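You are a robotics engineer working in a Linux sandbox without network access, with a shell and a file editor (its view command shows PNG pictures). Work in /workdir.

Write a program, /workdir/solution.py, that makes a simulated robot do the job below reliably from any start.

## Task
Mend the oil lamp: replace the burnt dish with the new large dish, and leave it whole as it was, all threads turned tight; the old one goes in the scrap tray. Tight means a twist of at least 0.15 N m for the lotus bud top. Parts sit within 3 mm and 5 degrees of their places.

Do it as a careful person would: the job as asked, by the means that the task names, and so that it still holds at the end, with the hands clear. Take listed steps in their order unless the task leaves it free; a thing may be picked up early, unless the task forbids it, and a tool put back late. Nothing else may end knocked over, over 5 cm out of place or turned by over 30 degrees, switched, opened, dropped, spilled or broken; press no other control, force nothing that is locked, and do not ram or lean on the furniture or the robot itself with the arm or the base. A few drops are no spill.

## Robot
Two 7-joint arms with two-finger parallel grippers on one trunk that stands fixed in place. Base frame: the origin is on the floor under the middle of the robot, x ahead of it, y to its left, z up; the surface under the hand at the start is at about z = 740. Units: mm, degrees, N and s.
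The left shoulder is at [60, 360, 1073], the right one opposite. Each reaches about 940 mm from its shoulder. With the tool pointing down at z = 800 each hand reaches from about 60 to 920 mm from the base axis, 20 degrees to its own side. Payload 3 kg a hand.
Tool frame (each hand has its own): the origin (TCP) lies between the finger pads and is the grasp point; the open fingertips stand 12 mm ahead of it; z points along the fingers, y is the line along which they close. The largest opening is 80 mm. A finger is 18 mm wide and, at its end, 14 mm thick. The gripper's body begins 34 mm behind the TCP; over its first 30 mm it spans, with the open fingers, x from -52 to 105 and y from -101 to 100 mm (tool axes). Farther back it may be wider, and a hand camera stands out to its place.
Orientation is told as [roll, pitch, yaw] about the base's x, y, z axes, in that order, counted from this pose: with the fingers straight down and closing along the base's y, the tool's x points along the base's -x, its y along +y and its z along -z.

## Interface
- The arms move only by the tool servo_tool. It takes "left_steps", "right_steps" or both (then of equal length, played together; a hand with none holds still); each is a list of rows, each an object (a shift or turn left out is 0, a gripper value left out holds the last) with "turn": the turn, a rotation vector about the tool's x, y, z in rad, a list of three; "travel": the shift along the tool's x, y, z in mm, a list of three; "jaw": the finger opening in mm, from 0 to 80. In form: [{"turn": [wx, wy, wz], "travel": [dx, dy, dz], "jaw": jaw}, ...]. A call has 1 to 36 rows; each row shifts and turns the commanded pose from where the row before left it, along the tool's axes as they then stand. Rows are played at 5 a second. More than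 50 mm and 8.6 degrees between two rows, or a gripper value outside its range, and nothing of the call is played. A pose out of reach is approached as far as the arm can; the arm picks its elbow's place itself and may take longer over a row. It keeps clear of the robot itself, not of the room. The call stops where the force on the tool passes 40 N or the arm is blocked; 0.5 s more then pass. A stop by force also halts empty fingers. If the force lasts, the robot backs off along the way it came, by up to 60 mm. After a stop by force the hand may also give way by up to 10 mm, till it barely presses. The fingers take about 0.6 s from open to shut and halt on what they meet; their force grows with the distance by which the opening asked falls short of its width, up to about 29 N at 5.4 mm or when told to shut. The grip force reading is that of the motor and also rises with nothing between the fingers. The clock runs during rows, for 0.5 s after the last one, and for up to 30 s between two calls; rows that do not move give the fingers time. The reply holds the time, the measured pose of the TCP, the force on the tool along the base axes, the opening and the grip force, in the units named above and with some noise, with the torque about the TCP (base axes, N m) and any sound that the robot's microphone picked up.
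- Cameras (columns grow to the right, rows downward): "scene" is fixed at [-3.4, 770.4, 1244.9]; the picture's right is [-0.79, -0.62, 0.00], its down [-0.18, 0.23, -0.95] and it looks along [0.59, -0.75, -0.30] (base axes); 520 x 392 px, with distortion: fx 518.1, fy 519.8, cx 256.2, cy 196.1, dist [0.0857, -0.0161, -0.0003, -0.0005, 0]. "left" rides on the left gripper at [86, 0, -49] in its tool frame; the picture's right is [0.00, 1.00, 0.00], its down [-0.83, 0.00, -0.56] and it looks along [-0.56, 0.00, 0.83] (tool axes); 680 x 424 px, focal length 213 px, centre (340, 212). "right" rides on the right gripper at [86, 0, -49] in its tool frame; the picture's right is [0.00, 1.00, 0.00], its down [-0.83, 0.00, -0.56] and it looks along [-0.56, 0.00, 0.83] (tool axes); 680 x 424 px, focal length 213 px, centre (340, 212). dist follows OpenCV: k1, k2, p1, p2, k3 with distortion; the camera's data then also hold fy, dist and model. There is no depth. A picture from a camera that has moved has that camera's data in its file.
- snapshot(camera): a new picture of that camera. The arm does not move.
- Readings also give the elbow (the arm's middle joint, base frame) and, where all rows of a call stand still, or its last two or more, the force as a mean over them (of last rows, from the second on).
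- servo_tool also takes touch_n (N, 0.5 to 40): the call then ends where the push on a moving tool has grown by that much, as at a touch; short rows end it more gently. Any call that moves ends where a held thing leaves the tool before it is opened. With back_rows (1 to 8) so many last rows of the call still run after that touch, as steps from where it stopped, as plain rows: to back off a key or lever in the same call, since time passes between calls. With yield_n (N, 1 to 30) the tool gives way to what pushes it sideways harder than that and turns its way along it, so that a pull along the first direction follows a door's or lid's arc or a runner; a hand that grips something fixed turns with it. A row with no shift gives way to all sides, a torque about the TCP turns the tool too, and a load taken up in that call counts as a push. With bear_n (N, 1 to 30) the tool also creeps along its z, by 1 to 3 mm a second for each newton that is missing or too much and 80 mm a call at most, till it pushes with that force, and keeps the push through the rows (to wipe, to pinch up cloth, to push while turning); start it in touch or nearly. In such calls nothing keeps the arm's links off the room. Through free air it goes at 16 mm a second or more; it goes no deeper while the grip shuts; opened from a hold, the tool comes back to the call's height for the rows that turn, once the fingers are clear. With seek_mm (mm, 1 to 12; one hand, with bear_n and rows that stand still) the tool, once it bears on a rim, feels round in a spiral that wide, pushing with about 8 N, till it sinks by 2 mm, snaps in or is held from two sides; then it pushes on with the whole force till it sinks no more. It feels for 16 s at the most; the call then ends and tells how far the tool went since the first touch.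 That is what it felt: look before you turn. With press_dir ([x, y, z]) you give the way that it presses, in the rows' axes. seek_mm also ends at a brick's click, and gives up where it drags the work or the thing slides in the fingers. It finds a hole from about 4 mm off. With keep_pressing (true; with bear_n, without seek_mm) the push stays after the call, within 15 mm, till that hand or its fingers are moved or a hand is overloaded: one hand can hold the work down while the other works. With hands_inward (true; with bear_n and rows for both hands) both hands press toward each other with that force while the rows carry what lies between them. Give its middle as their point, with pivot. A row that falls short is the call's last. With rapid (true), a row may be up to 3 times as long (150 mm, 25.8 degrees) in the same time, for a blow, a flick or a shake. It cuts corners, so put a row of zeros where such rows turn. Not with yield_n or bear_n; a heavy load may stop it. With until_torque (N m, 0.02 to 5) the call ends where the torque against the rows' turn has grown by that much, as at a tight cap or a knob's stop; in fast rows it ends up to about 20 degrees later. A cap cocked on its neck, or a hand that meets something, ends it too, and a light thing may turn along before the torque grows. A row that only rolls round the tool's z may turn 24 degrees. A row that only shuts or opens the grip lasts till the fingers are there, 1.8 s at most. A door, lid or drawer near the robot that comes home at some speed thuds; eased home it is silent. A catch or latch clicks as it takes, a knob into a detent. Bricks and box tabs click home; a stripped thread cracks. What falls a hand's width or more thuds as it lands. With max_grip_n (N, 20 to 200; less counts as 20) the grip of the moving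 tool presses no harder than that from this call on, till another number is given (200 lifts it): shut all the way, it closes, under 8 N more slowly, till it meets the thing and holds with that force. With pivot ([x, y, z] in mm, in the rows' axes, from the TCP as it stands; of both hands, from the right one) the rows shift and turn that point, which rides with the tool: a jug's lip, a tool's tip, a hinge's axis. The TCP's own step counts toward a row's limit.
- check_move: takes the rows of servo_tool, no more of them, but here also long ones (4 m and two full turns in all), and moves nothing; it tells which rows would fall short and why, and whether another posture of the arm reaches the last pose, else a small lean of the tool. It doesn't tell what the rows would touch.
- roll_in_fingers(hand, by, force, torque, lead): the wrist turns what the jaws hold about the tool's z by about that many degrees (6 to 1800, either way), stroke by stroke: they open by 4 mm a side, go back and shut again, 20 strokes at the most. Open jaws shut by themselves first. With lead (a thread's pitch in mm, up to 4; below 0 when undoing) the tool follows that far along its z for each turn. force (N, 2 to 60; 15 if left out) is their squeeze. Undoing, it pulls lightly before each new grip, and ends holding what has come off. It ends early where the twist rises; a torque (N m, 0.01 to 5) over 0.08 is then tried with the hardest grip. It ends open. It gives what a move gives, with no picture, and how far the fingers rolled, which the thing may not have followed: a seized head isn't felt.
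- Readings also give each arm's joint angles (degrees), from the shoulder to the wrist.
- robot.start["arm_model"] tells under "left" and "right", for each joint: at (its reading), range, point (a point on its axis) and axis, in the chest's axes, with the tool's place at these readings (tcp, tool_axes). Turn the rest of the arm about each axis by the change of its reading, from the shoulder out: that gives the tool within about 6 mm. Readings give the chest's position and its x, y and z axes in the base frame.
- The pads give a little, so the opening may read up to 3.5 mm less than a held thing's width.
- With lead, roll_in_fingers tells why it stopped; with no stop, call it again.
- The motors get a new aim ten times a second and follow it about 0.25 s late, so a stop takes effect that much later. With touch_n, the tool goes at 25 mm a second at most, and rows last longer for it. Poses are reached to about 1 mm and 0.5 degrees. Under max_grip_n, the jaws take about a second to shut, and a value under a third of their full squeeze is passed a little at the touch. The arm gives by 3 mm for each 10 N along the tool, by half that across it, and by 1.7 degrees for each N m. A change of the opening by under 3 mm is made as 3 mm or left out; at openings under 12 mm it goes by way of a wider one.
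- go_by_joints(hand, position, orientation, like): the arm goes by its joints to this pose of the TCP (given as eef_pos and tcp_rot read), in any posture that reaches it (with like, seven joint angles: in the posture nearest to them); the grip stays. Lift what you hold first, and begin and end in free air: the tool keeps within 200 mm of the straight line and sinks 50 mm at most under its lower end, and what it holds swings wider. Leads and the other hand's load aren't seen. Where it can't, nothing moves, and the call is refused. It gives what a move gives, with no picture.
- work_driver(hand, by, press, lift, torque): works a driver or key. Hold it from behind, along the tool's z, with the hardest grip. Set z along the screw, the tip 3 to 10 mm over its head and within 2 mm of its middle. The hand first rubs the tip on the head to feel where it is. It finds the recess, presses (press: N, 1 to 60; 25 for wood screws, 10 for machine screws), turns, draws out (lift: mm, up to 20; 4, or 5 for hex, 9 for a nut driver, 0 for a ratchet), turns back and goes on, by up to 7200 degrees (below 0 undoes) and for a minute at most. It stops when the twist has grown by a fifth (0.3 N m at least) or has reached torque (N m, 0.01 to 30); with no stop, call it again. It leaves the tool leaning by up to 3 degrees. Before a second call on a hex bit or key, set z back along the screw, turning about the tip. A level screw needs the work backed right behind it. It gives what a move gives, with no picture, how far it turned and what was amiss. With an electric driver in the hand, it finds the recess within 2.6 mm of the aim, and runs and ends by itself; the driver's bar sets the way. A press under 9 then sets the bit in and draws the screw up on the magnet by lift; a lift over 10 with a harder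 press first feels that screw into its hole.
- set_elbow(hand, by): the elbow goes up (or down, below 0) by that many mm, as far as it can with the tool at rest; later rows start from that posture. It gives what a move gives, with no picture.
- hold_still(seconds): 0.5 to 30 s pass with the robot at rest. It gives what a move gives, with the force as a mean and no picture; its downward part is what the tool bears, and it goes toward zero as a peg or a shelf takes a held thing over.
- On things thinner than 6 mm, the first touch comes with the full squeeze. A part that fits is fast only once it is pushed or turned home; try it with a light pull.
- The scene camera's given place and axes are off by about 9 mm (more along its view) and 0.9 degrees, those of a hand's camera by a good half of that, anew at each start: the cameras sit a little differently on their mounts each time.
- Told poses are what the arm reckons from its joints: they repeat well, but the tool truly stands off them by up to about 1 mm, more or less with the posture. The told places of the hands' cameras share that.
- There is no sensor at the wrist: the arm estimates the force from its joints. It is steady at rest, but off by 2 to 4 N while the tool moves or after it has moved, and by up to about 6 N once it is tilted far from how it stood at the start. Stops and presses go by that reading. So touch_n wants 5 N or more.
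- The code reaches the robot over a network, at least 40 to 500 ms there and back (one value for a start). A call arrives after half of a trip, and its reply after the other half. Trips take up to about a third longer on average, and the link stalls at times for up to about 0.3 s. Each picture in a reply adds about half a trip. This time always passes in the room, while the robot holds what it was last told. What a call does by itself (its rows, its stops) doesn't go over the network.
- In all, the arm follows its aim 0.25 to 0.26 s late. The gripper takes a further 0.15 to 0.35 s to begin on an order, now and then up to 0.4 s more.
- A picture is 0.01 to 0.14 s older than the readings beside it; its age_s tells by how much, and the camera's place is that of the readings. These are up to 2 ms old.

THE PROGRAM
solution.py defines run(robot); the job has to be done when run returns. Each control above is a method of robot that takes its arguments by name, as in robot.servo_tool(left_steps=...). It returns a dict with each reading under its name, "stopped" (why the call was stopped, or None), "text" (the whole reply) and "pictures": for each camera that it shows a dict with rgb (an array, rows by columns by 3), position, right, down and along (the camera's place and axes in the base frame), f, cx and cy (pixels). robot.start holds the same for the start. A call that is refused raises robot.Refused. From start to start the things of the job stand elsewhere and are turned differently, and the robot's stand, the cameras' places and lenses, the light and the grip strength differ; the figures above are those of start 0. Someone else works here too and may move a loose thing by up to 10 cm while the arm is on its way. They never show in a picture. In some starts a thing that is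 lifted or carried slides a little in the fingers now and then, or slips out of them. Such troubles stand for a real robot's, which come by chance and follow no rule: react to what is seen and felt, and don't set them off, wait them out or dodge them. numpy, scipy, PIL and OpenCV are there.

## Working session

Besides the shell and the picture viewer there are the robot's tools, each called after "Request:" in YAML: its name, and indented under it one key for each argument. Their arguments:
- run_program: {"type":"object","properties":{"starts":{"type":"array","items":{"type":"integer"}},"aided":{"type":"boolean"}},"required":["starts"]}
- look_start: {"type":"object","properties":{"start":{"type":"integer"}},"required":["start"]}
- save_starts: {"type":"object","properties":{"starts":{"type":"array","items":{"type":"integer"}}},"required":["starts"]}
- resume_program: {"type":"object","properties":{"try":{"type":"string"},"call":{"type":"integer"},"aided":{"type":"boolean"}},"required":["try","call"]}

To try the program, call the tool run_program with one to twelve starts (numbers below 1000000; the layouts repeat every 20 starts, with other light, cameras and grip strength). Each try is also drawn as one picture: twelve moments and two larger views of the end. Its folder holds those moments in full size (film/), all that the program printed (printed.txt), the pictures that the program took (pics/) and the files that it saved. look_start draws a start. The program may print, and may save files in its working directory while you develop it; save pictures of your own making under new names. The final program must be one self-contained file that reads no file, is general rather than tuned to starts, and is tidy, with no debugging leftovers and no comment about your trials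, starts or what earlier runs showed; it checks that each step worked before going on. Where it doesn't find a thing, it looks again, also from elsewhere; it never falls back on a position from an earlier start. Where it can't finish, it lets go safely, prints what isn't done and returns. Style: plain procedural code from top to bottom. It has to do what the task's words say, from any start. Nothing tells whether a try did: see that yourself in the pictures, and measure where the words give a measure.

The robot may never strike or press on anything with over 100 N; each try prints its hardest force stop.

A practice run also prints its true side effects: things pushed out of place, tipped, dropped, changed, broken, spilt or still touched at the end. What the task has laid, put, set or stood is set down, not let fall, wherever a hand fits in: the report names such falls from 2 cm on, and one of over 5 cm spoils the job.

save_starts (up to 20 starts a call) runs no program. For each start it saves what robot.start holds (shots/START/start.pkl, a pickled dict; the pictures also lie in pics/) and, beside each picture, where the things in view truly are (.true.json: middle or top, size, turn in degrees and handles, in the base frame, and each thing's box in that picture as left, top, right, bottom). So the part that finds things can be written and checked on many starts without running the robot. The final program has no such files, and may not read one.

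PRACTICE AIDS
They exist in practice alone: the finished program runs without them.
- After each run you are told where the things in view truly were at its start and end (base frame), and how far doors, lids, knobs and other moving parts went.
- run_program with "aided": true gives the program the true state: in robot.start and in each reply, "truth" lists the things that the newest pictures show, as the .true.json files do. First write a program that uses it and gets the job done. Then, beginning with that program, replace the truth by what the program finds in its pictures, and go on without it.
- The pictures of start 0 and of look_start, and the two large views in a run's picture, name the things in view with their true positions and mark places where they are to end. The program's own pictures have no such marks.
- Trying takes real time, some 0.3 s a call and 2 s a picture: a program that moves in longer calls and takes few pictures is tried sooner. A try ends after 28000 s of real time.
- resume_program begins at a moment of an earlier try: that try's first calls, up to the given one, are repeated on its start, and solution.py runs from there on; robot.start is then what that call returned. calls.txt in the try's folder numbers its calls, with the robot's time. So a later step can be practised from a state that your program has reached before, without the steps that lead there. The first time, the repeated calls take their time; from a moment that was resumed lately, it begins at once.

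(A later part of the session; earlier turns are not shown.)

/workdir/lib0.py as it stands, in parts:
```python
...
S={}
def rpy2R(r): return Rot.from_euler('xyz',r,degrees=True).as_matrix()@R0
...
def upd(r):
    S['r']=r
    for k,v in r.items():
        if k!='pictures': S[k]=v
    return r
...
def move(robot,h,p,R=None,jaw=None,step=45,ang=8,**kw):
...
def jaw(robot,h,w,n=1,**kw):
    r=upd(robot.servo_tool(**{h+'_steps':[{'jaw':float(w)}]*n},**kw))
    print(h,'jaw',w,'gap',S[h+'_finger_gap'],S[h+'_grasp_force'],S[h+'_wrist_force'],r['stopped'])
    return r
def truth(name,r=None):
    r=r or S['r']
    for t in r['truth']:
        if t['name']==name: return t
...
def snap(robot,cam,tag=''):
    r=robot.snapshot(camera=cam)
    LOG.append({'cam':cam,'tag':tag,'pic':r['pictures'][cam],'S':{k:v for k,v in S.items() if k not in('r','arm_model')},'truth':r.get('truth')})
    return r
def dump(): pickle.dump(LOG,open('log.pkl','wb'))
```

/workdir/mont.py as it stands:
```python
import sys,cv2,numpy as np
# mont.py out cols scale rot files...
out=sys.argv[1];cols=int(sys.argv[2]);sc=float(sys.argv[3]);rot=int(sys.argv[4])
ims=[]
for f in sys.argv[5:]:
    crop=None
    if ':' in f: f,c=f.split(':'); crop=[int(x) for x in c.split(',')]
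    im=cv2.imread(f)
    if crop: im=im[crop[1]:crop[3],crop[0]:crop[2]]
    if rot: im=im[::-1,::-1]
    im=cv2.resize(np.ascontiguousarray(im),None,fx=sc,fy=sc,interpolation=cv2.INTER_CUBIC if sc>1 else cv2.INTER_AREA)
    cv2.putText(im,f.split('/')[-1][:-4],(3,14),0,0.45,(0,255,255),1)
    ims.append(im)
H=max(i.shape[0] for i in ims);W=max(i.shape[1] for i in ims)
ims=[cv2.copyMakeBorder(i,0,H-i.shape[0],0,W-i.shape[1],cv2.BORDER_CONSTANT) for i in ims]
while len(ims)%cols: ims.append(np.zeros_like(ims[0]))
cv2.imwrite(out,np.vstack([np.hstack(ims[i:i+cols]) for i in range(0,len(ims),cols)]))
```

View /workdir/view/a.png

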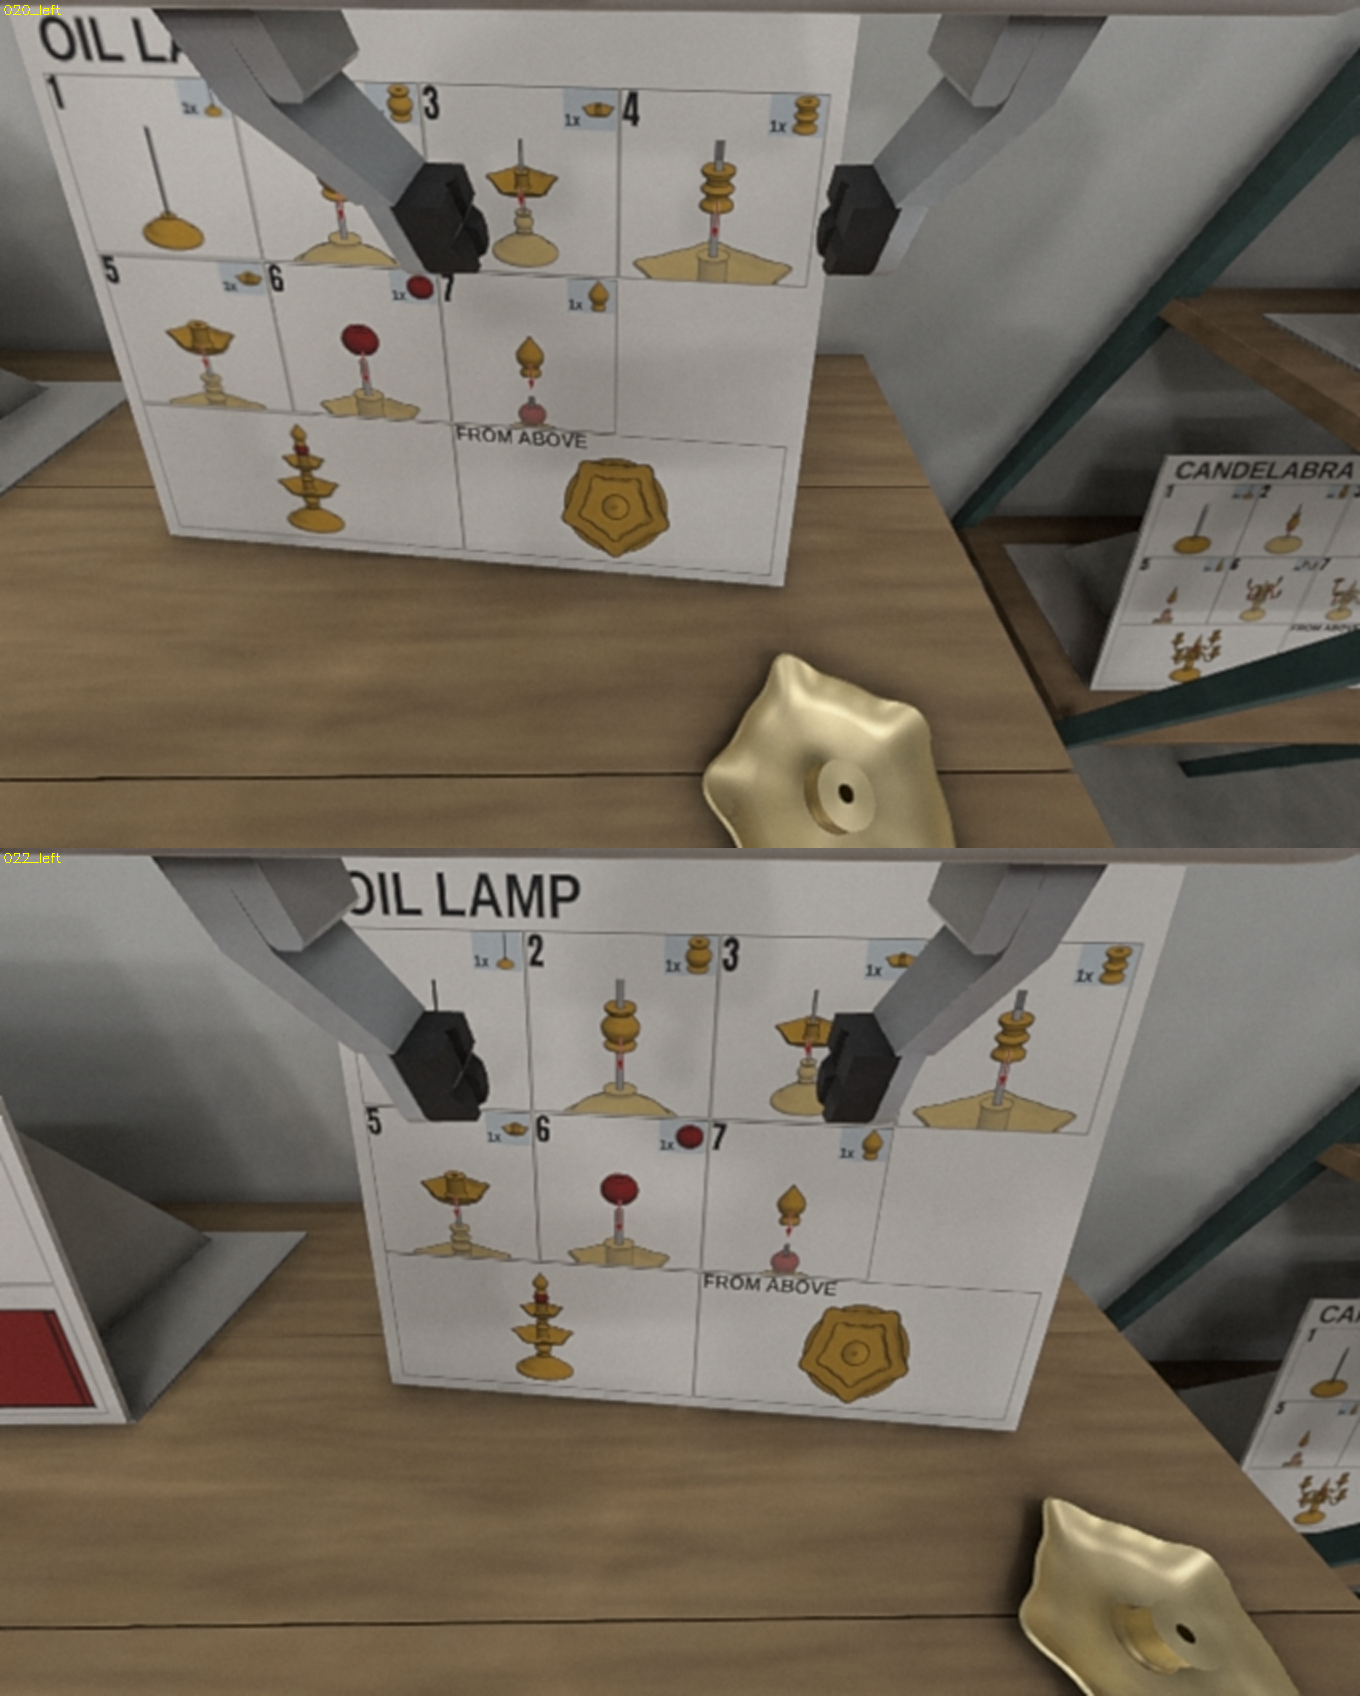

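View /workdir/view/b.png

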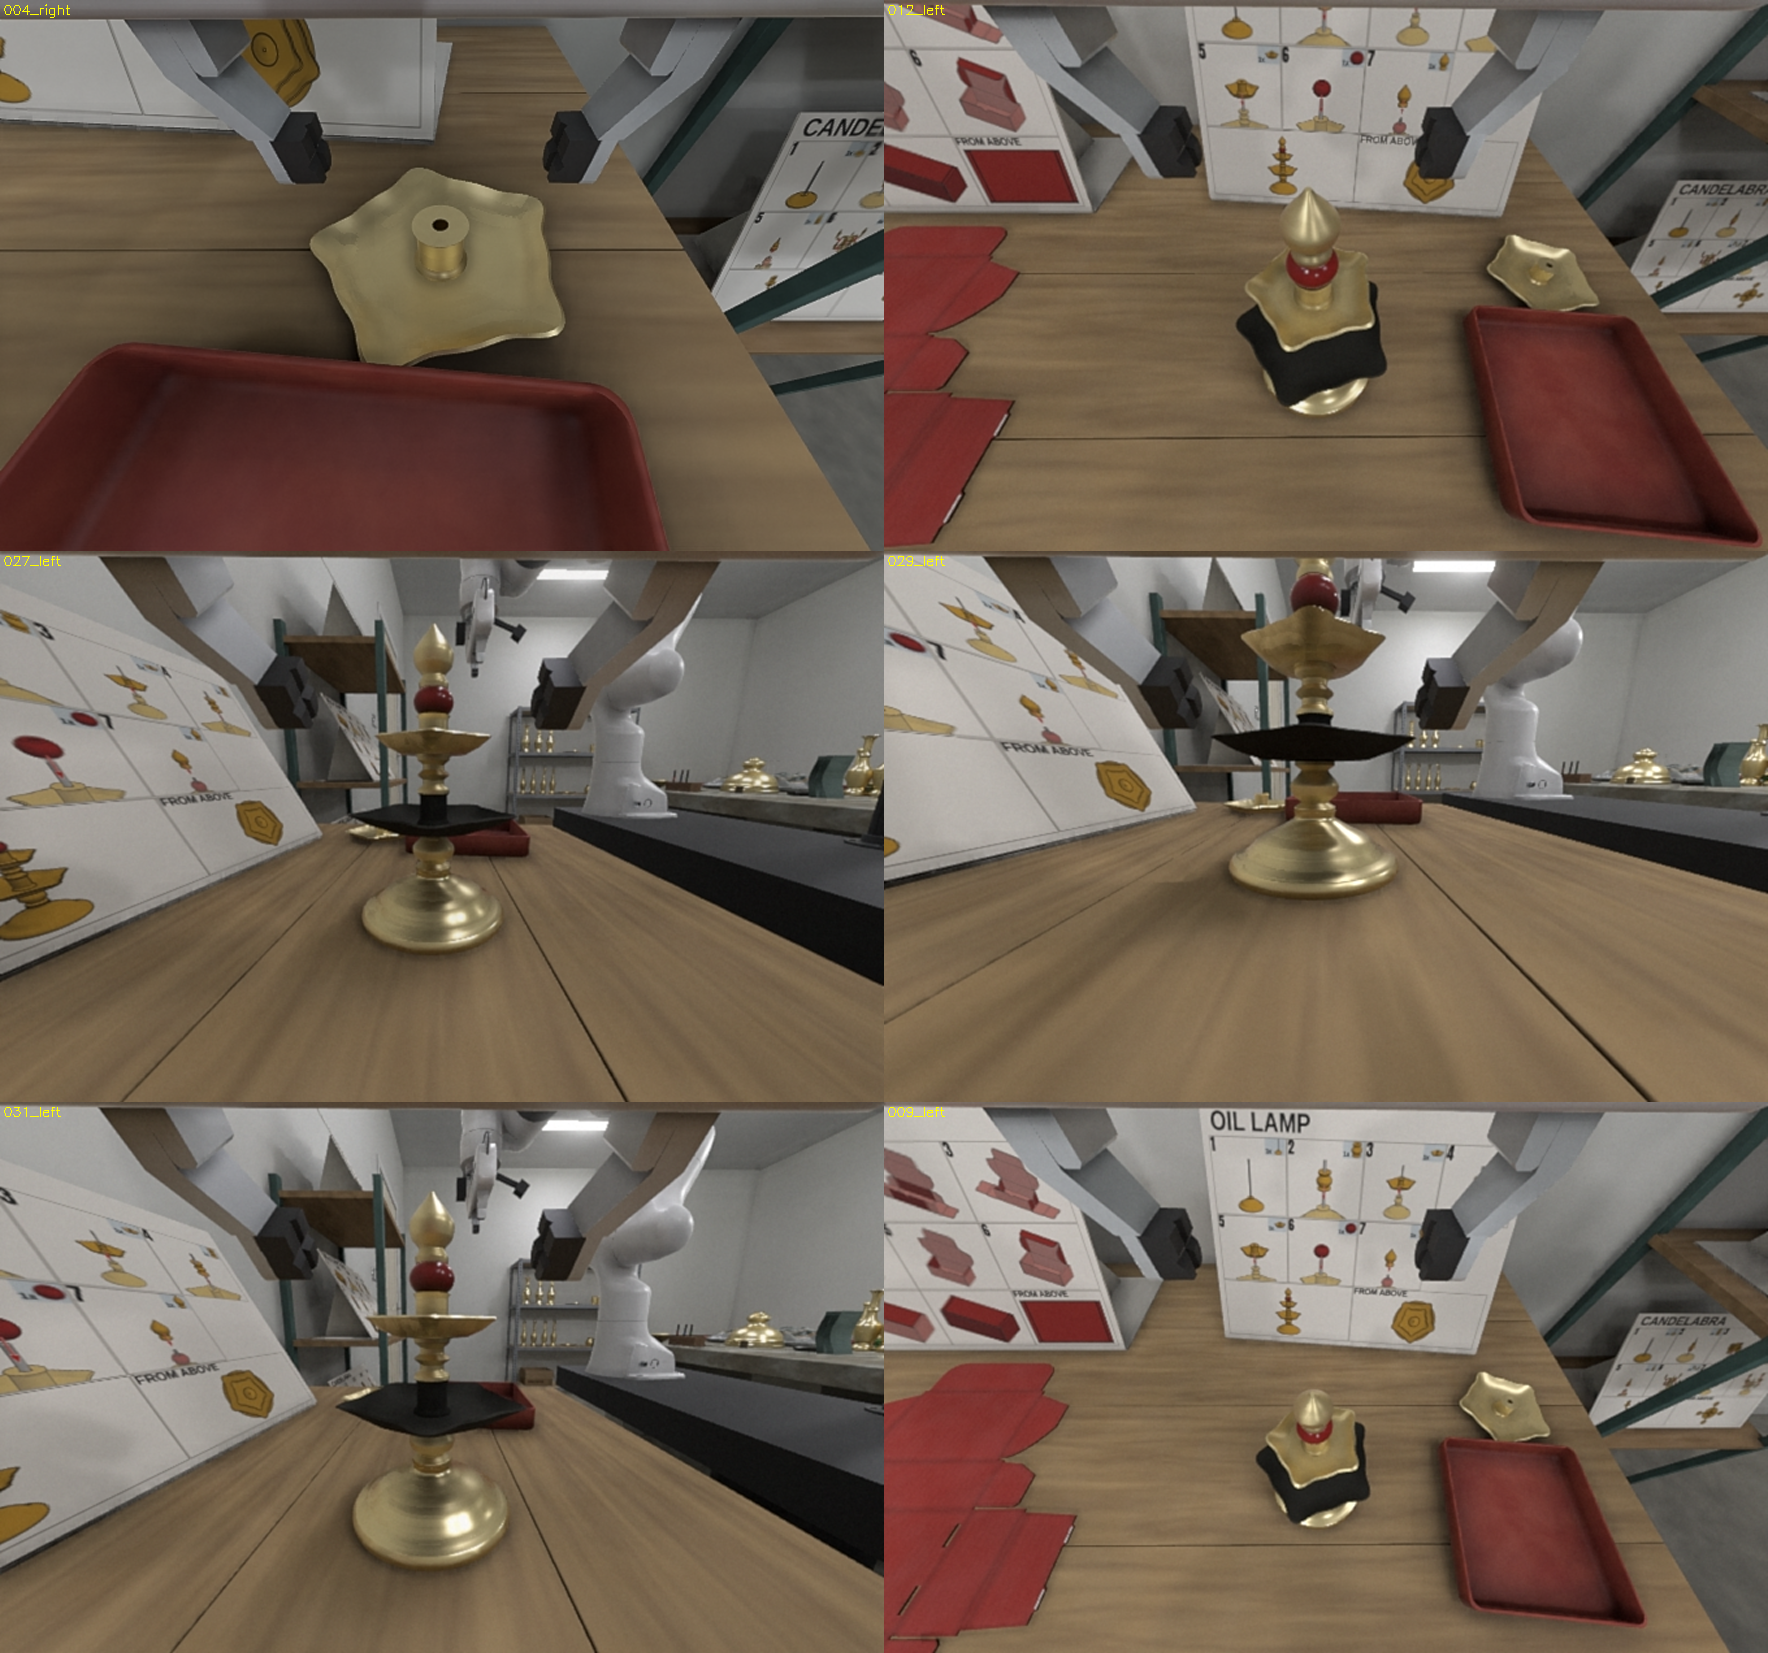

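```bash
cd /workdir; cat > cams.py <<'E'
import pickle,numpy as np,glob
from lib0 import *
np.set_printoptions(precision=2,suppress=True,linewidth=200)
for f in sorted(glob.glob('shots/*/start.pkl'),key=lambda f:int(f.split('/')[1])):
    d=pickle.load(open(f,'rb'))
    o=f.split('/')[1]
    for h in['left','right']:
        R=rpy2R(d[h+'_tcp_rot']);p=np.array(d[h+'_eef_pos']);c=d['pictures'][h]
        o+=f" | {R.T@(c['position']-p)} {R.T@c['along']} f{c['f']} {c.get('dist','')}"
    print(o)
E
python3 cams.py; python3 mont.py view/a.png 2 4 0 shots/0/pics/000_scene.png:0,0,200,200 shots/4/pics/000_scene.png:50,0,250,200  shots/9/pics/000_scene.png:260,20,460,220 runs/002_start0/pics/031_left.png:400,230,600,424
```

```text
0 | [ 86.4   -0.25 -48.5 ] [-0.56  0.    0.83] f212.9  | [ 85.7    0.66 -48.7 ] [-0.56  0.    0.83] f212.9 
1 | [ 86.2  -0.1 -48.6] [-0.56  0.    0.83] f212.9  | [ 85.48   0.31 -49.05] [-0.56  0.    0.83] f212.9 
2 | [ 85.7  -0.4 -48.4] [-0.56  0.    0.83] f212.9  | [ 86.6   0.1 -48.7] [-0.56  0.    0.83] f212.9 
3 | [ 85.51   0.35 -48.65] [-0.56 -0.    0.83] f212.9  | [ 86.4   -0.15 -48.8 ] [-0.56 -0.    0.83] f212.9 
4 | [ 86.32  -0.15 -48.55] [-0.56 -0.    0.83] f212.9  | [ 85.7  -0.4 -48.9] [-0.56 -0.    0.83] f212.9 
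5 | [ 86.    0.6 -48.4] [-0.56  0.    0.83] f212.9  | [ 85.9   -0.45 -48.9 ] [-0.56  0.    0.83] f212.9 
6 | [ 85.7    0.15 -48.6 ] [-0.56  0.    0.83] f212.9  | [ 86.5   -0.35 -48.5 ] [-0.56  0.    0.83] f212.9 
7 | [ 85.5   -0.05 -48.6 ] [-0.56 -0.    0.83] f212.9  | [ 86.51   0.2  -48.85] [-0.56 -0.    0.83] f212.9 
8 | [ 85.4   0.  -48.5] [-0.56  0.    0.83] f212.9  | [ 86.6   0.  -48.9] [-0.56  0.    0.83] f212.9 
9 | [ 85.8   0.5 -48.6] [-0.56  0.    0.83] f212.9  | [ 85.8   -0.64 -48.9 ] [-0.56  0.    0.83] f212.9 
10 | [ 86.3  -0.3 -48.7] [-0.56 -0.    0.83] f212.9  | [ 85.41   0.3  -49.15] [-0.56  0.    0.83] f212.9 
11 | [ 85.3   0.2 -48.6] [-0.56 -0.    0.83] f212.9  | [ 86.6   0.  -48.8] [-0.56  0.    0.83] f212.9 
12 | [ 86.3  -0.8 -48.5] [-0.56  0.    0.83] f212.9  | [ 85.9    0.45 -49.  ] [-0.56 -0.    0.83] f212.9 
13 | [ 86.1    0.52 -48.5 ] [-0.56 -0.    0.83] f212.9  | [ 86.2  -0.4 -48.8] [-0.56 -0.    0.83] f212.9 
14 | [ 85.8   0.8 -48.6] [-0.56 -0.    0.83] f212.9  | [ 85.9   -0.45 -48.8 ] [-0.56 -0.    0.83] f212.9 
15 | [ 86.4   -0.06 -48.6 ] [-0.56 -0.    0.83] f212.9  | [ 85.8   0.6 -48.5] [-0.56 -0.    0.83] f212.9 
16 | [ 85.4  -0.1 -48.7] [-0.56 -0.    0.83] f212.9  | [ 86.6  -0.2 -48.8] [-0.56 -0.    0.83] f212.9 
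17 | [ 86.5   -0.03 -48.7 ] [-0.56 -0.    0.83] f212.9  | [ 85.61   0.5  -48.95] [-0.56 -0.    0.83] f212.9 
18 | [ 87.6   0.4 -48.1] [-0.56 -0.    0.83] f212.9  | [ 85.4  -0.3 -48.6] [-0.56 -0.    0.83] f212.9 
19 | [ 85.8   0.6 -48.5] [-0.56 -0.    0.83] f212.9  | [ 85.9   -0.56 -48.7 ] [-0.56 -0.    0.83] f212.9 
```

View /workdir/view/a.png

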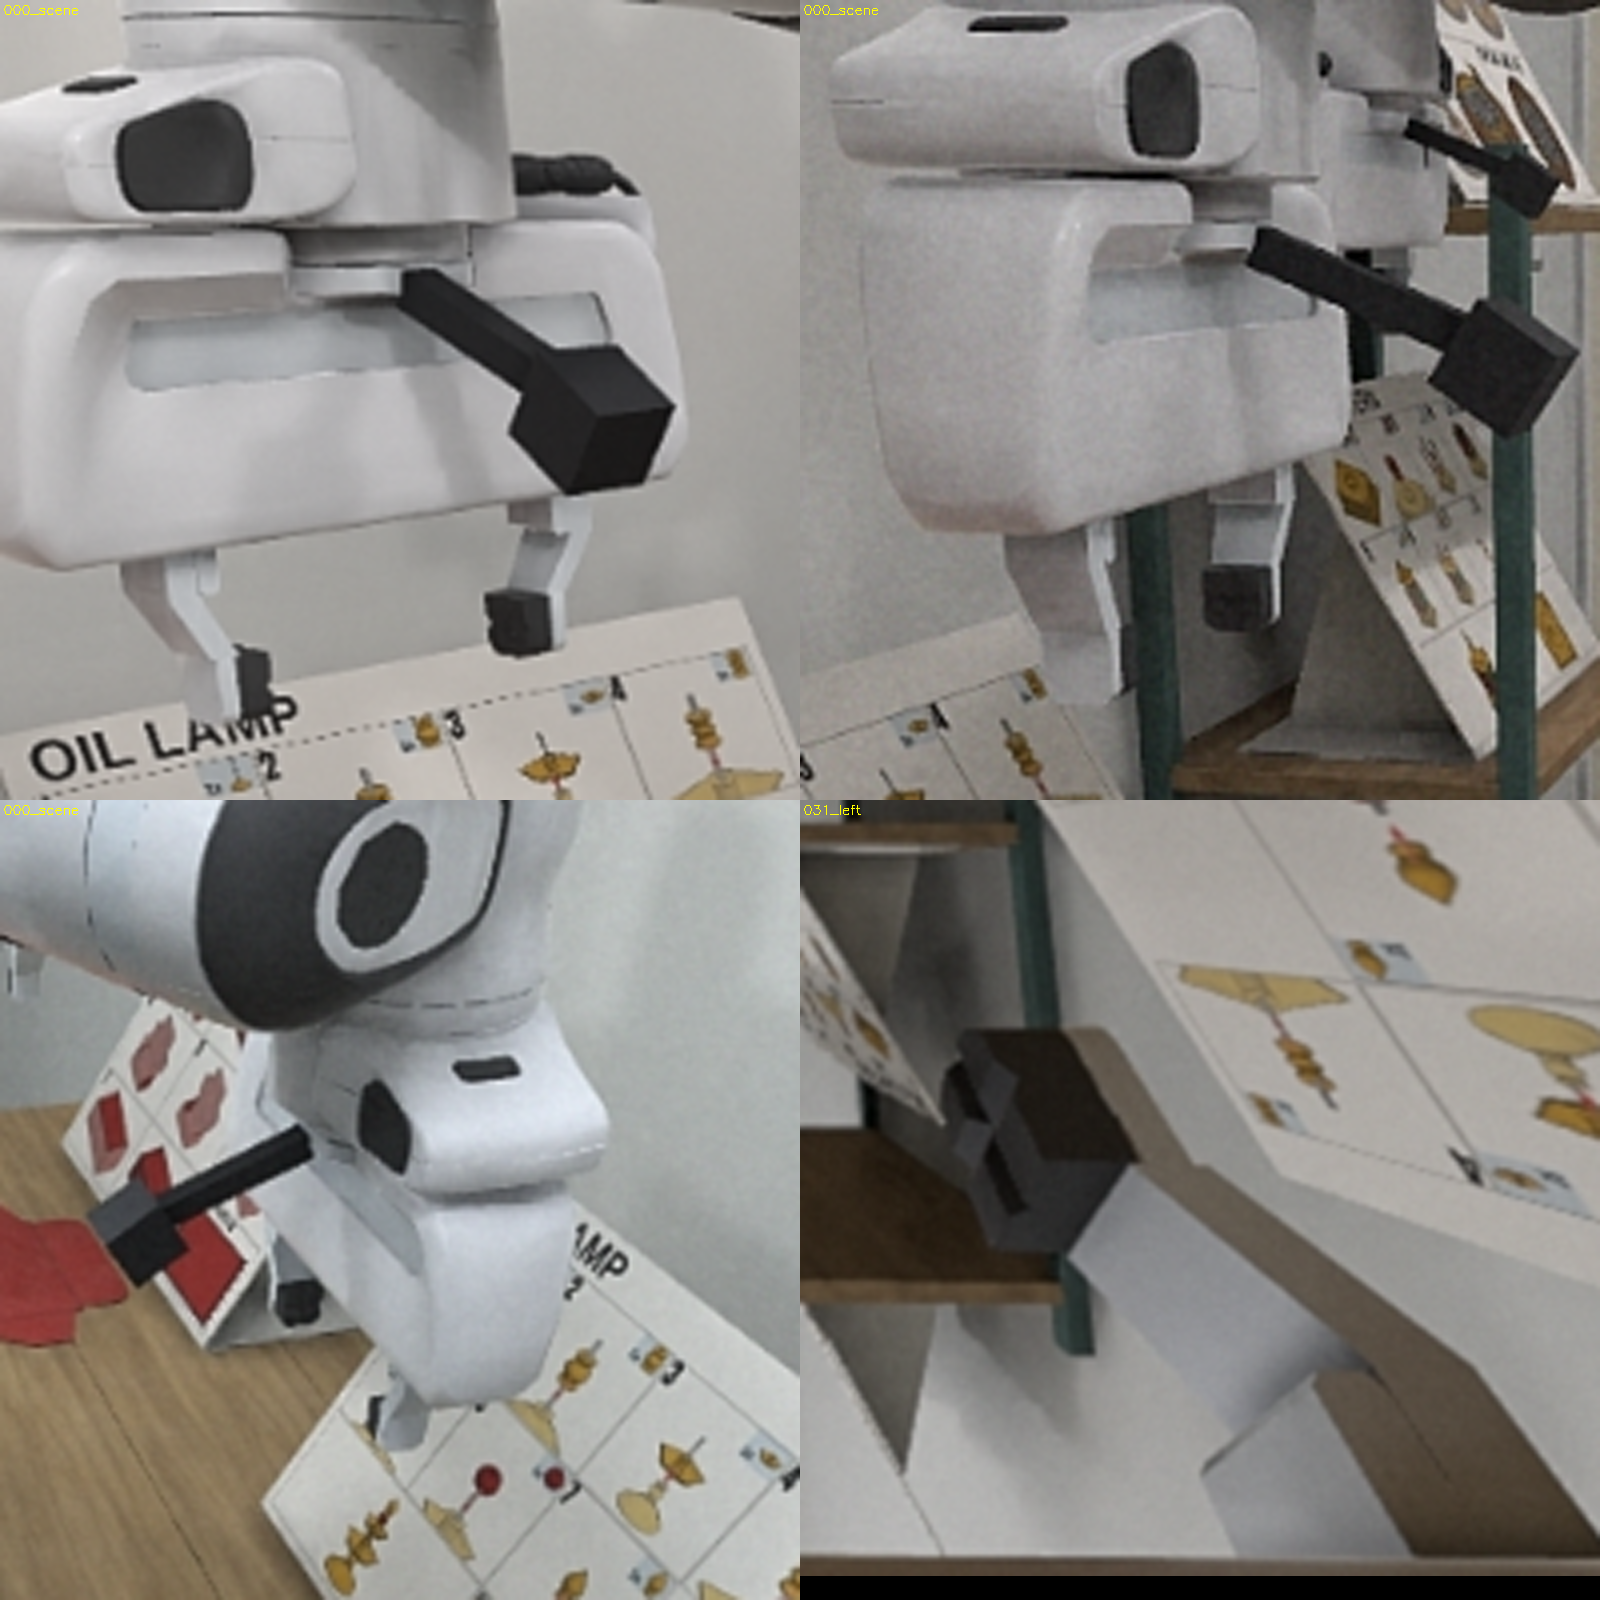

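```bash
cd /workdir; cat > e2.py <<'E'
def show(r=None):
    r=r or S['r']
    print('   ',[(t['name'].split()[-1] if 'dish' not in t['name'] else t['name'].split()[0],t.get('centre'),t.get('yaw'),t.get('tilt')) for t in r['truth'] if any(k in t['name'] for k in['foot','stem','dish','spool','bead','lotus'])])
def run(robot):
    upd(robot.start)
    L=np.array(truth('lotus bud top',robot.start)['centre'])
    move(robot,'right',[450,-300,1100],rpy2R([0,0,0]))
    move(robot,'left',[L[0],L[1],1000],rpy2R([0,0,0]),jaw=50)
    move(robot,'left',[L[0],L[1],926],rpy2R([0,0,0]),step=20)
    r=snap(robot,'left');show(r)
    jaw(robot,'left',0,max_grip_n=25)
    r=snap(robot,'left');show(r)
    for i in range(4):
        r=upd(robot.servo_tool(left_steps=[{'turn':[0,0,-0.1]}]*3+[{}]*3))
        print(S['left_wrist_torque'],S['left_wrist_force'],S['left_tcp_rot'],S['left_finger_gap'],S['left_grasp_force'],r['stopped']);show(r)
        r=snap(robot,'left');show(r)
    print(S['text'])
    for i in range(4):
        r=upd(robot.roll_in_fingers(hand='left',by=-720,force=20,lead=-1.0))
        print(r['text']);
        r=snap(robot,'left');show(r)
    dump()
E
cat lib0.py e2.py > solution.py
```

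```text
(no output)
```

Request:
run_program:
  starts: [0]
  aided: true

```text
start 0: the program ran to its end; ended at 218 s after 22 calls; force stops 0; side effects: ol bud is still touched; picture: runs/003_start0/film.png
truly, at the start (base frame, mm): oil lamp foot middle [542.0, 201.0, 830.0], turned 108.0 degrees; lamp stem middle [542.0, 201.0, 793.0], turned 108.0 degrees; large dish middle [642.0, -61.0, 754.0], turned 103.0 degrees; lamp spool middle [542.0, 201.0, 850.0], turned 108.0 degrees; small dish middle [545.0, 202.0, 877.0], turned 108.0 degrees; red enamel bead middle [542.0, 201.0, 900.0], turned 108.0 degrees; lotus bud top middle [542.0, 201.0, 929.0], turned 108.0 degrees; burnt dish middle [547.0, 203.0, 823.0], turned 108.0 degrees; scrap top [495.0, -29.0, 744.0], turned -5.0 degrees; red gift box right inner wall middle [453.0, 509.0, 741.0], turned to 0.0 degrees (shut 90.0, open 0.0); red gift box right wall top middle [453.0, 540.0, 741.0], turned to 0.0 degrees (shut 90.0, open 0.0); scrap tray middle [495.0, -29.0, 755.0], turned -5.0 degrees; red gift box right outer wall middle [453.0, 573.0, 741.0], turned to -0.0 degrees (shut 90.0, open 0.0); red gift box right back ear middle [535.0, 582.0, 741.0], turned to 0.0 degrees (shut 90.0, open 0.0); red gift box right front ear middle [372.0, 582.0, 741.0], turned to -0.0 degrees (shut 90.0, open 0.0); red gift box right lid wing middle [618.0, 592.0, 741.0], turned to 0.0 degrees (shut 90.0, open 0.0)
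truly, at the end (base frame, mm): oil lamp foot middle [541.0, 201.0, 830.0], turned 108.0 degrees; lamp stem middle [542.0, 201.0, 793.0], turned 108.0 degrees; large dish middle [642.0, -61.0, 754.0], turned 103.0 degrees; lamp spool middle [542.0, 201.0, 850.0], turned 108.0 degrees; small dish middle [545.0, 202.0, 877.0], turned 108.0 degrees; red enamel bead middle [542.0, 201.0, 900.0], turned 108.0 degrees; lotus bud top middle [541.0, 201.0, 940.0], turned 2.0 degrees; burnt dish middle [547.0, 203.0, 823.0], turned 108.0 degrees; scrap top [495.0, -29.0, 744.0], turned -5.0 degrees; scrap tray middle [495.0, -29.0, 755.0], turned -5.0 degrees; oil lamp leaflet middle [853.0, 144.0, 873.0], turned -95.0 degrees; red gift box right inner wall middle [453.0, 509.0, 741.0], turned to 0.0 degrees (shut 90.0, open 0.0); red gift box right wall top middle [453.0, 540.0, 741.0], turned to 0.0 degrees (shut 90.0, open 0.0); red gift box right outer wall middle [453.0, 573.0, 741.0], turned to -0.0 degrees (shut 90.0, open 0.0)
truly, parts that move: red gift box right inner wall turns from 90 (shut) to 0 (open) degrees: 0 at the start, 0 to 0 on the way, 0 at the end; red gift box right wall top turns from 90 (shut) to 0 (open) degrees: 0 at the start, 0 to 0 on the way, 0 at the end; red gift box right outer wall turns from 90 (shut) to 0 (open) degrees: -0 at the start, -0 to -0 on the way, -0 at the end; red gift box right back ear turns from 90 (shut) to 0 (open) degrees: 0 at the start, 0 to 0 on the way, 0 at the end; red gift box right front ear turns from 90 (shut) to 0 (open) degrees: -0 at the start, -0 to -0 on the way, -0 at the end; red gift box right lid wing turns from 90 (shut) to 0 (open) degrees: 0 at the start, 0 to 0 on the way, 0 at the end
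ool', [542.0, 201.0, 850.0], 108.0, 0), ('small', [545.0, 202.0, 877.0], 108.0, 0), ('bead', [542.0, 201.0, 900.0], 108.0, 0), ('top', [541.0, 201.0, 933.0], 174.0, 0), ('burnt', [547.0, 203.0, 823.0], 108.0, 0)]
clock: 199.6
left_eef_pos: [542.0, 202.0, 932.8]
left_tcp_rot: [0.2, -0.2, 68.9]
left_wrist_force: [0.5, 0.8, -0.1]
left_mean force: [0.43, 0.87, -0.33]
left_wrist_torque: [-0.08, -0.04, 0.1]
left_finger_gap: 41.7
left_grasp_force: 0.1
left_joint angles: [13.1, 4.9, 5.1, 135.0, -1.0, 40.3, 87.8]
left_elbow: [165.1, 328.2, 1381.0]
right_eef_pos: [449.9, -299.7, 1099.7]
right_tcp_rot: [-0.1, 0.0, 0.1]
right_wrist_force: [0.2, 0.7, -1.3]
right_mean force: [0.17, 0.59, -1.26]
right_wrist_torque: [-0.19, -0.1, 0.0]
right_finger_gap: 80.0
right_grasp_force: 0.0
right_joint angles: [12.4, -28.3, -3.2, 142.7, -1.8, 65.7, 10.2]
right_elbow: [-14.9, -381.1, 1390.1]
chest position: [-0.0, -0.1, 1073.0]
chest axes: [[1.0, 0.0, 0.0], [0.0, 1.0, 0.0], [0.0, 0.0, 1.0]]
fingers rolled: -720.0
strokes: 5
    [('foot', [541.0, 201.0, 830.0], 108.0, 0), ('stem', [542.0, 201.0, 793.0], 108.0, 0), ('large', [642.0, -61.0, 754.0], 103.0, 0), ('spool', [542.0, 201.0, 850.0], 108.0, 0), ('small', [545.0, 202.0, 877.0], 108.0, 0), ('bead', [542.0, 201.0, 900.0], 108.0, 0), ('top', [541.0, 201.0, 935.0], 172.0, 0), ('burnt', [547.0, 203.0, 823.0], 108.0, 0)]
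clock: 217.5
left_eef_pos: [541.6, 201.1, 937.2]
left_tcp_rot: [0.1, -0.1, 78.8]
left_wrist_force: [0.6, -1.3, -2.9]
left_wrist_torque: [0.12, -0.04, -0.23]
left_finger_gap: 26.7
left_grasp_force: 17.2
left_joint angles: [13.5, 4.4, 4.7, 134.9, -0.7, 40.8, 97.6]
left_elbow: [162.1, 329.0, 1382.1]
right_eef_pos: [449.9, -299.7, 1099.7]
right_tcp_rot: [-0.1, 0.0, 0.1]
right_wrist_force: [-0.2, -0.5, -0.8]
right_wrist_torque: [-0.06, -0.13, -0.05]
right_finger_gap: 80.0
right_grasp_force: 0.0
right_joint angles: [12.4, -28.3, -3.2, 142.7, -1.8, 65.7, 10.2]
right_elbow: [-14.9, -381.1, 1390.1]
chest position: [-0.0, -0.1, 1073.0]
chest axes: [[1.0, 0.0, 0.0], [0.0, 1.0, 0.0], [0.0, 0.0, 1.0]]
fingers rolled: -190.0
strokes: 2
stopped: it has come off its thread and is still held
    [('foot', [541.0, 201.0, 830.0], 108.0, 0), ('stem', [542.0, 201.0, 793.0], 108.0, 0), ('large', [642.0, -61.0, 754.0], 103.0, 0), ('spool', [542.0, 201.0, 850.0], 108.0, 0), ('small', [545.0, 202.0, 877.0], 108.0, 0), ('bead', [542.0, 201.0, 900.0], 108.0, 0), ('top', [541.0, 201.0, 940.0], 2.0, 0), ('burnt', [547.0, 203.0, 823.0], 108.0, 0)]
```

```bash
cd /workdir; grep -v -E "^(right_|chest|left_elbow|left_joint)" runs/003_start0/printed.txt | cut -c1-420 | sed -e "s/('stem[^)]*)//; s/('large[^)]*)//; s/('spool[^)]*)//"
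```

```text
right -> [ 450 -300 1100] [0. 0. 0.] got [449.5, -300.4, 1099.1] [0.1, 0.0, 0.1] F [1.6, -0.4, -1.5] t 1.6
left -> [ 542.  201. 1000.] [0. 0. 0.] got [541.9, 201.0, 999.6] [0.0, 0.0, 0.1] F [1.1, 1.0, -2.6] t 4.5
left -> [542. 201. 926.] [0. 0. 0.] got [542.3, 201.0, 926.3] [0.0, 0.0, 0.1] F [0.6, -0.7, 0.4] t 6.8
    [('foot', [542.0, 201.0, 830.0], 108.0, 0), , , , ('small', [545.0, 202.0, 877.0], 108.0, 0), ('bead', [542.0, 201.0, 900.0], 108.0, 0), ('top', [542.0, 201.0, 929.0], 108.0, 0), ('burnt', [547.0, 203.0, 823.0], 108.0, 0)]
left jaw 0 gap 26.8 22.7 [3.2, 0.7, 0.4] None
    [('foot', [542.0, 201.0, 830.0], 108.0, 0), , , , ('small', [545.0, 202.0, 877.0], 108.0, 0), ('bead', [541.0, 201.0, 900.0], 108.0, 0), ('top', [541.0, 201.0, 929.0], 108.0, 0), ('burnt', [547.0, 203.0, 823.0], 108.0, 0)]
[0.2, -0.16, -0.02] [1.6, 1.5, -0.1] [0.0, -0.1, 17.1] 26.8 22.8 None
    [('foot', [541.0, 201.0, 830.0], 108.0, 0), , , , ('small', [545.0, 202.0, 877.0], 108.0, 0), ('bead', [541.0, 201.0, 900.0], 108.0, 0), ('top', [541.0, 201.0, 929.0], 125.0, 0), ('burnt', [547.0, 203.0, 823.0], 108.0, 0)]
    [('foot', [541.0, 201.0, 830.0], 108.0, 0), , , , ('small', [545.0, 202.0, 877.0], 108.0, 0), ('bead', [541.0, 201.0, 900.0], 108.0, 0), ('top', [541.0, 201.0, 929.0], 125.0, 0), ('burnt', [547.0, 203.0, 823.0], 108.0, 0)]
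[0.11, -0.14, 0.12] [1.8, 1.4, -1.0] [0.0, -0.1, 34.3] 26.8 22.8 None
    [('foot', [541.0, 201.0, 830.0], 108.0, 0), , , , ('small', [545.0, 202.0, 877.0], 108.0, 0), ('bead', [541.0, 201.0, 900.0], 108.0, 0), ('top', [541.0, 201.0, 929.0], 142.0, 0), ('burnt', [547.0, 203.0, 823.0], 108.0, 0)]
    [('foot', [541.0, 201.0, 830.0], 108.0, 0), , , , ('small', [545.0, 202.0, 877.0], 108.0, 0), ('bead', [541.0, 201.0, 900.0], 108.0, 0), ('top', [541.0, 201.0, 929.0], 142.0, 0), ('burnt', [547.0, 203.0, 823.0], 108.0, 0)]
[0.12, -0.01, 0.06] [1.0, 3.7, 0.8] [0.0, -0.1, 51.3] 26.8 23.0 None
    [('foot', [541.0, 201.0, 830.0], 108.0, 0), , , , ('small', [545.0, 202.0, 877.0], 108.0, 0), ('bead', [541.0, 201.0, 900.0], 108.0, 0), ('top', [541.0, 201.0, 929.0], 159.0, 0), ('burnt', [547.0, 203.0, 823.0], 108.0, 0)]
    [('foot', [541.0, 201.0, 830.0], 108.0, 0), , , , ('small', [545.0, 202.0, 877.0], 108.0, 0), ('bead', [541.0, 201.0, 900.0], 108.0, 0), ('top', [541.0, 201.0, 929.0], 159.0, 0), ('burnt', [547.0, 203.0, 823.0], 108.0, 0)]
[0.05, 0.09, 0.0] [1.3, 4.2, -0.4] [0.0, -0.1, 68.6] 26.8 22.7 None
    [('foot', [541.0, 201.0, 830.0], 108.0, 0), , , , ('small', [545.0, 202.0, 877.0], 108.0, 0), ('bead', [541.0, 201.0, 900.0], 108.0, 0), ('top', [541.0, 201.0, 929.0], 176.0, 0), ('burnt', [547.0, 203.0, 823.0], 108.0, 0)]
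    [('foot', [541.0, 201.0, 830.0], 108.0, 0), , , , ('small', [545.0, 202.0, 877.0], 108.0, 0), ('bead', [541.0, 201.0, 900.0], 108.0, 0), ('top', [541.0, 201.0, 929.0], 176.0, 0), ('burnt', [547.0, 203.0, 823.0], 108.0, 0)]
clock: 17.6
left_eef_pos: [542.2, 202.0, 926.7]
left_tcp_rot: [0.0, -0.1, 68.6]
left_wrist_force: [1.3, 4.2, -0.4]
left_mean force: [1.27, 4.26, -0.3]
left_wrist_torque: [0.05, 0.09, 0.0]
left_finger_gap: 26.8
left_grasp_force: 22.7
left joints allow a turn about the tool's z of: [300.0, -30.0]
clock: 77.5
left_eef_pos: [541.9, 201.4, 928.6]
left_tcp_rot: [-0.4, -0.3, 68.6]
left_wrist_force: [1.0, 0.1, -0.6]
left_mean force: [0.99, 0.13, -0.57]
left_wrist_torque: [-0.05, 0.12, 0.14]
left_finger_gap: 41.9
left_grasp_force: 0.0
fingers rolled: -720.0
strokes: 5
    [('foot', [542.0, 201.0, 830.0], 108.0, 0), , , , ('small', [545.0, 202.0, 877.0], 108.0, 0), ('bead', [542.0, 201.0, 900.0], 108.0, 0), ('top', [542.0, 201.0, 931.0], 175.0, 0), ('burnt', [547.0, 203.0, 823.0], 108.0, 0)]
clock: 138.2
left_eef_pos: [541.9, 201.6, 930.6]
left_tcp_rot: [0.5, -0.3, 68.8]
left_wrist_force: [1.2, -0.1, -1.4]
left_mean force: [1.22, -0.07, -1.38]
left_wrist_torque: [0.01, 0.26, -0.01]
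left_finger_gap: 41.9
left_grasp_force: 0.1
fingers rolled: -720.0
strokes: 5
    [('foot', [541.0, 201.0, 830.0], 108.0, 0), , , , ('small', [545.0, 202.0, 877.0], 108.0, 0), ('bead', [542.0, 201.0, 900.0], 108.0, 0), ('top', [541.0, 201.0, 933.0], 174.0, 0), ('burnt', [547.0, 203.0, 823.0], 108.0, 0)]
clock: 199.6
left_eef_pos: [542.0, 202.0, 932.8]
left_tcp_rot: [0.2, -0.2, 68.9]
left_wrist_force: [0.5, 0.8, -0.1]
left_mean force: [0.43, 0.87, -0.33]
left_wrist_torque: [-0.08, -0.04, 0.1]
left_finger_gap: 41.7
left_grasp_force: 0.1
fingers rolled: -720.0
strokes: 5
    [('foot', [541.0, 201.0, 830.0], 108.0, 0), , , , ('small', [545.0, 202.0, 877.0], 108.0, 0), ('bead', [542.0, 201.0, 900.0], 108.0, 0), ('top', [541.0, 201.0, 935.0], 172.0, 0), ('burnt', [547.0, 203.0, 823.0], 108.0, 0)]
clock: 217.5
left_eef_pos: [541.6, 201.1, 937.2]
left_tcp_rot: [0.1, -0.1, 78.8]
left_wrist_force: [0.6, -1.3, -2.9]
left_wrist_torque: [0.12, -0.04, -0.23]
left_finger_gap: 26.7
left_grasp_force: 17.2
fingers rolled: -190.0
strokes: 2
stopped: it has come off its thread and is still held
    [('foot', [541.0, 201.0, 830.0], 108.0, 0), , , , ('small', [545.0, 202.0, 877.0], 108.0, 0), ('bead', [542.0, 201.0, 900.0], 108.0, 0), ('top', [541.0, 201.0, 940.0], 2.0, 0), ('burnt', [547.0, 203.0, 823.0], 108.0, 0)]
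```

```bash
cd /workdir; cat >> lib0.py <<'E'
def show(r=None):
    r=r or S['r']
    print('   ',[(t['name'].split()[-1] if 'dish' not in t['name'] else t['name'].split()[0],*[int(x) for x in t.get('centre')],int(t.get('yaw')),t.get('tilt')) for t in r['truth'] if any(k in t['name'] for k in['foot','dish','spool','bead','lotus'])])
def tilted(az,th):
    # fingers point toward azimuth az, th from the vertical, camera on top
    a,t=np.radians([az,th]); u=np.array([np.cos(a),np.sin(a),0]); up=np.array([0,0,1.])
    z=u*np.sin(t)-up*np.cos(t); x=u*np.cos(t)+up*np.sin(t)
    return np.column_stack([x,np.cross(z,x),z])
def fine(robot,h,p,R=None,**kw):
    r=move(robot,h,p,R,**kw)
    return r
E
cat > e3.py <<'E'
def run(robot):
    upd(robot.start)
    L=np.array([541.6,201.1,0])
    def at(p,z): return np.array([p[0],p[1],z])
    move(robot,'left',at(L,1000));snap(robot,'left','top held');show()
    A=[430,330];B=[500,350];C=[430,120];D=[640,330]
    move(robot,'left',at(A,1000),tilted(-90,0))
    move(robot,'left',at(A,775))
    r=move(robot,'left',at(A,750),step=3,touch_n=5);snap(robot,'left');show()
    jaw(robot,'left',50);r=snap(robot,'left');show(r)
    move(robot,'left',at(A,800));snap(robot,'left')
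    move(robot,'left',at(A,1000))
    move(robot,'left',at(L,1000));snap(robot,'left')
    move(robot,'left',at(L,940));snap(robot,'left')
    move(robot,'left',at(L,901),step=15);snap(robot,'left')
    jaw(robot,'left',0);r=snap(robot,'left');show(r)
    move(robot,'left',at(L,960),step=10);r=snap(robot,'left');show(r)
    move(robot,'left',at(B,960))
    move(robot,'left',at(B,765))
    r=move(robot,'left',at(B,745),step=3,touch_n=5);snap(robot,'left');show()
    jaw(robot,'left',50);r=snap(robot,'left');show(r)
    move(robot,'left',at(B,800));snap(robot,'left')
    move(robot,'left',at(B,1050))
    move(robot,'left',[500,120,1080],tilted(-90,0),jaw=30)
    # right camera looks at the left hand from its side
    move(robot,'left',[560,120,1080],tilted(180,0))
    move(robot,'right',[520,-150,1130],tilted(90,45)@Rot.from_euler('z',180,degrees=True).as_matrix()); snap(robot,'right','side')
    move(robot,'right',[520,-100,1130]); snap(robot,'right','side')
    move(robot,'right',[480,-100,1130]); snap(robot,'right','side')
    move(robot,'right',[450,-300,1100],rpy2R([0,0,0]))
    move(robot,'left',[540,300,1050],tilted(-90,0))
    move(robot,'left',[540,300,1000],tilted(-90,45));print(S['left_joint angles'],S['left_elbow'])
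    dump()
E
cat lib0.py e3.py > solution.py
```

```text
(no output)
```

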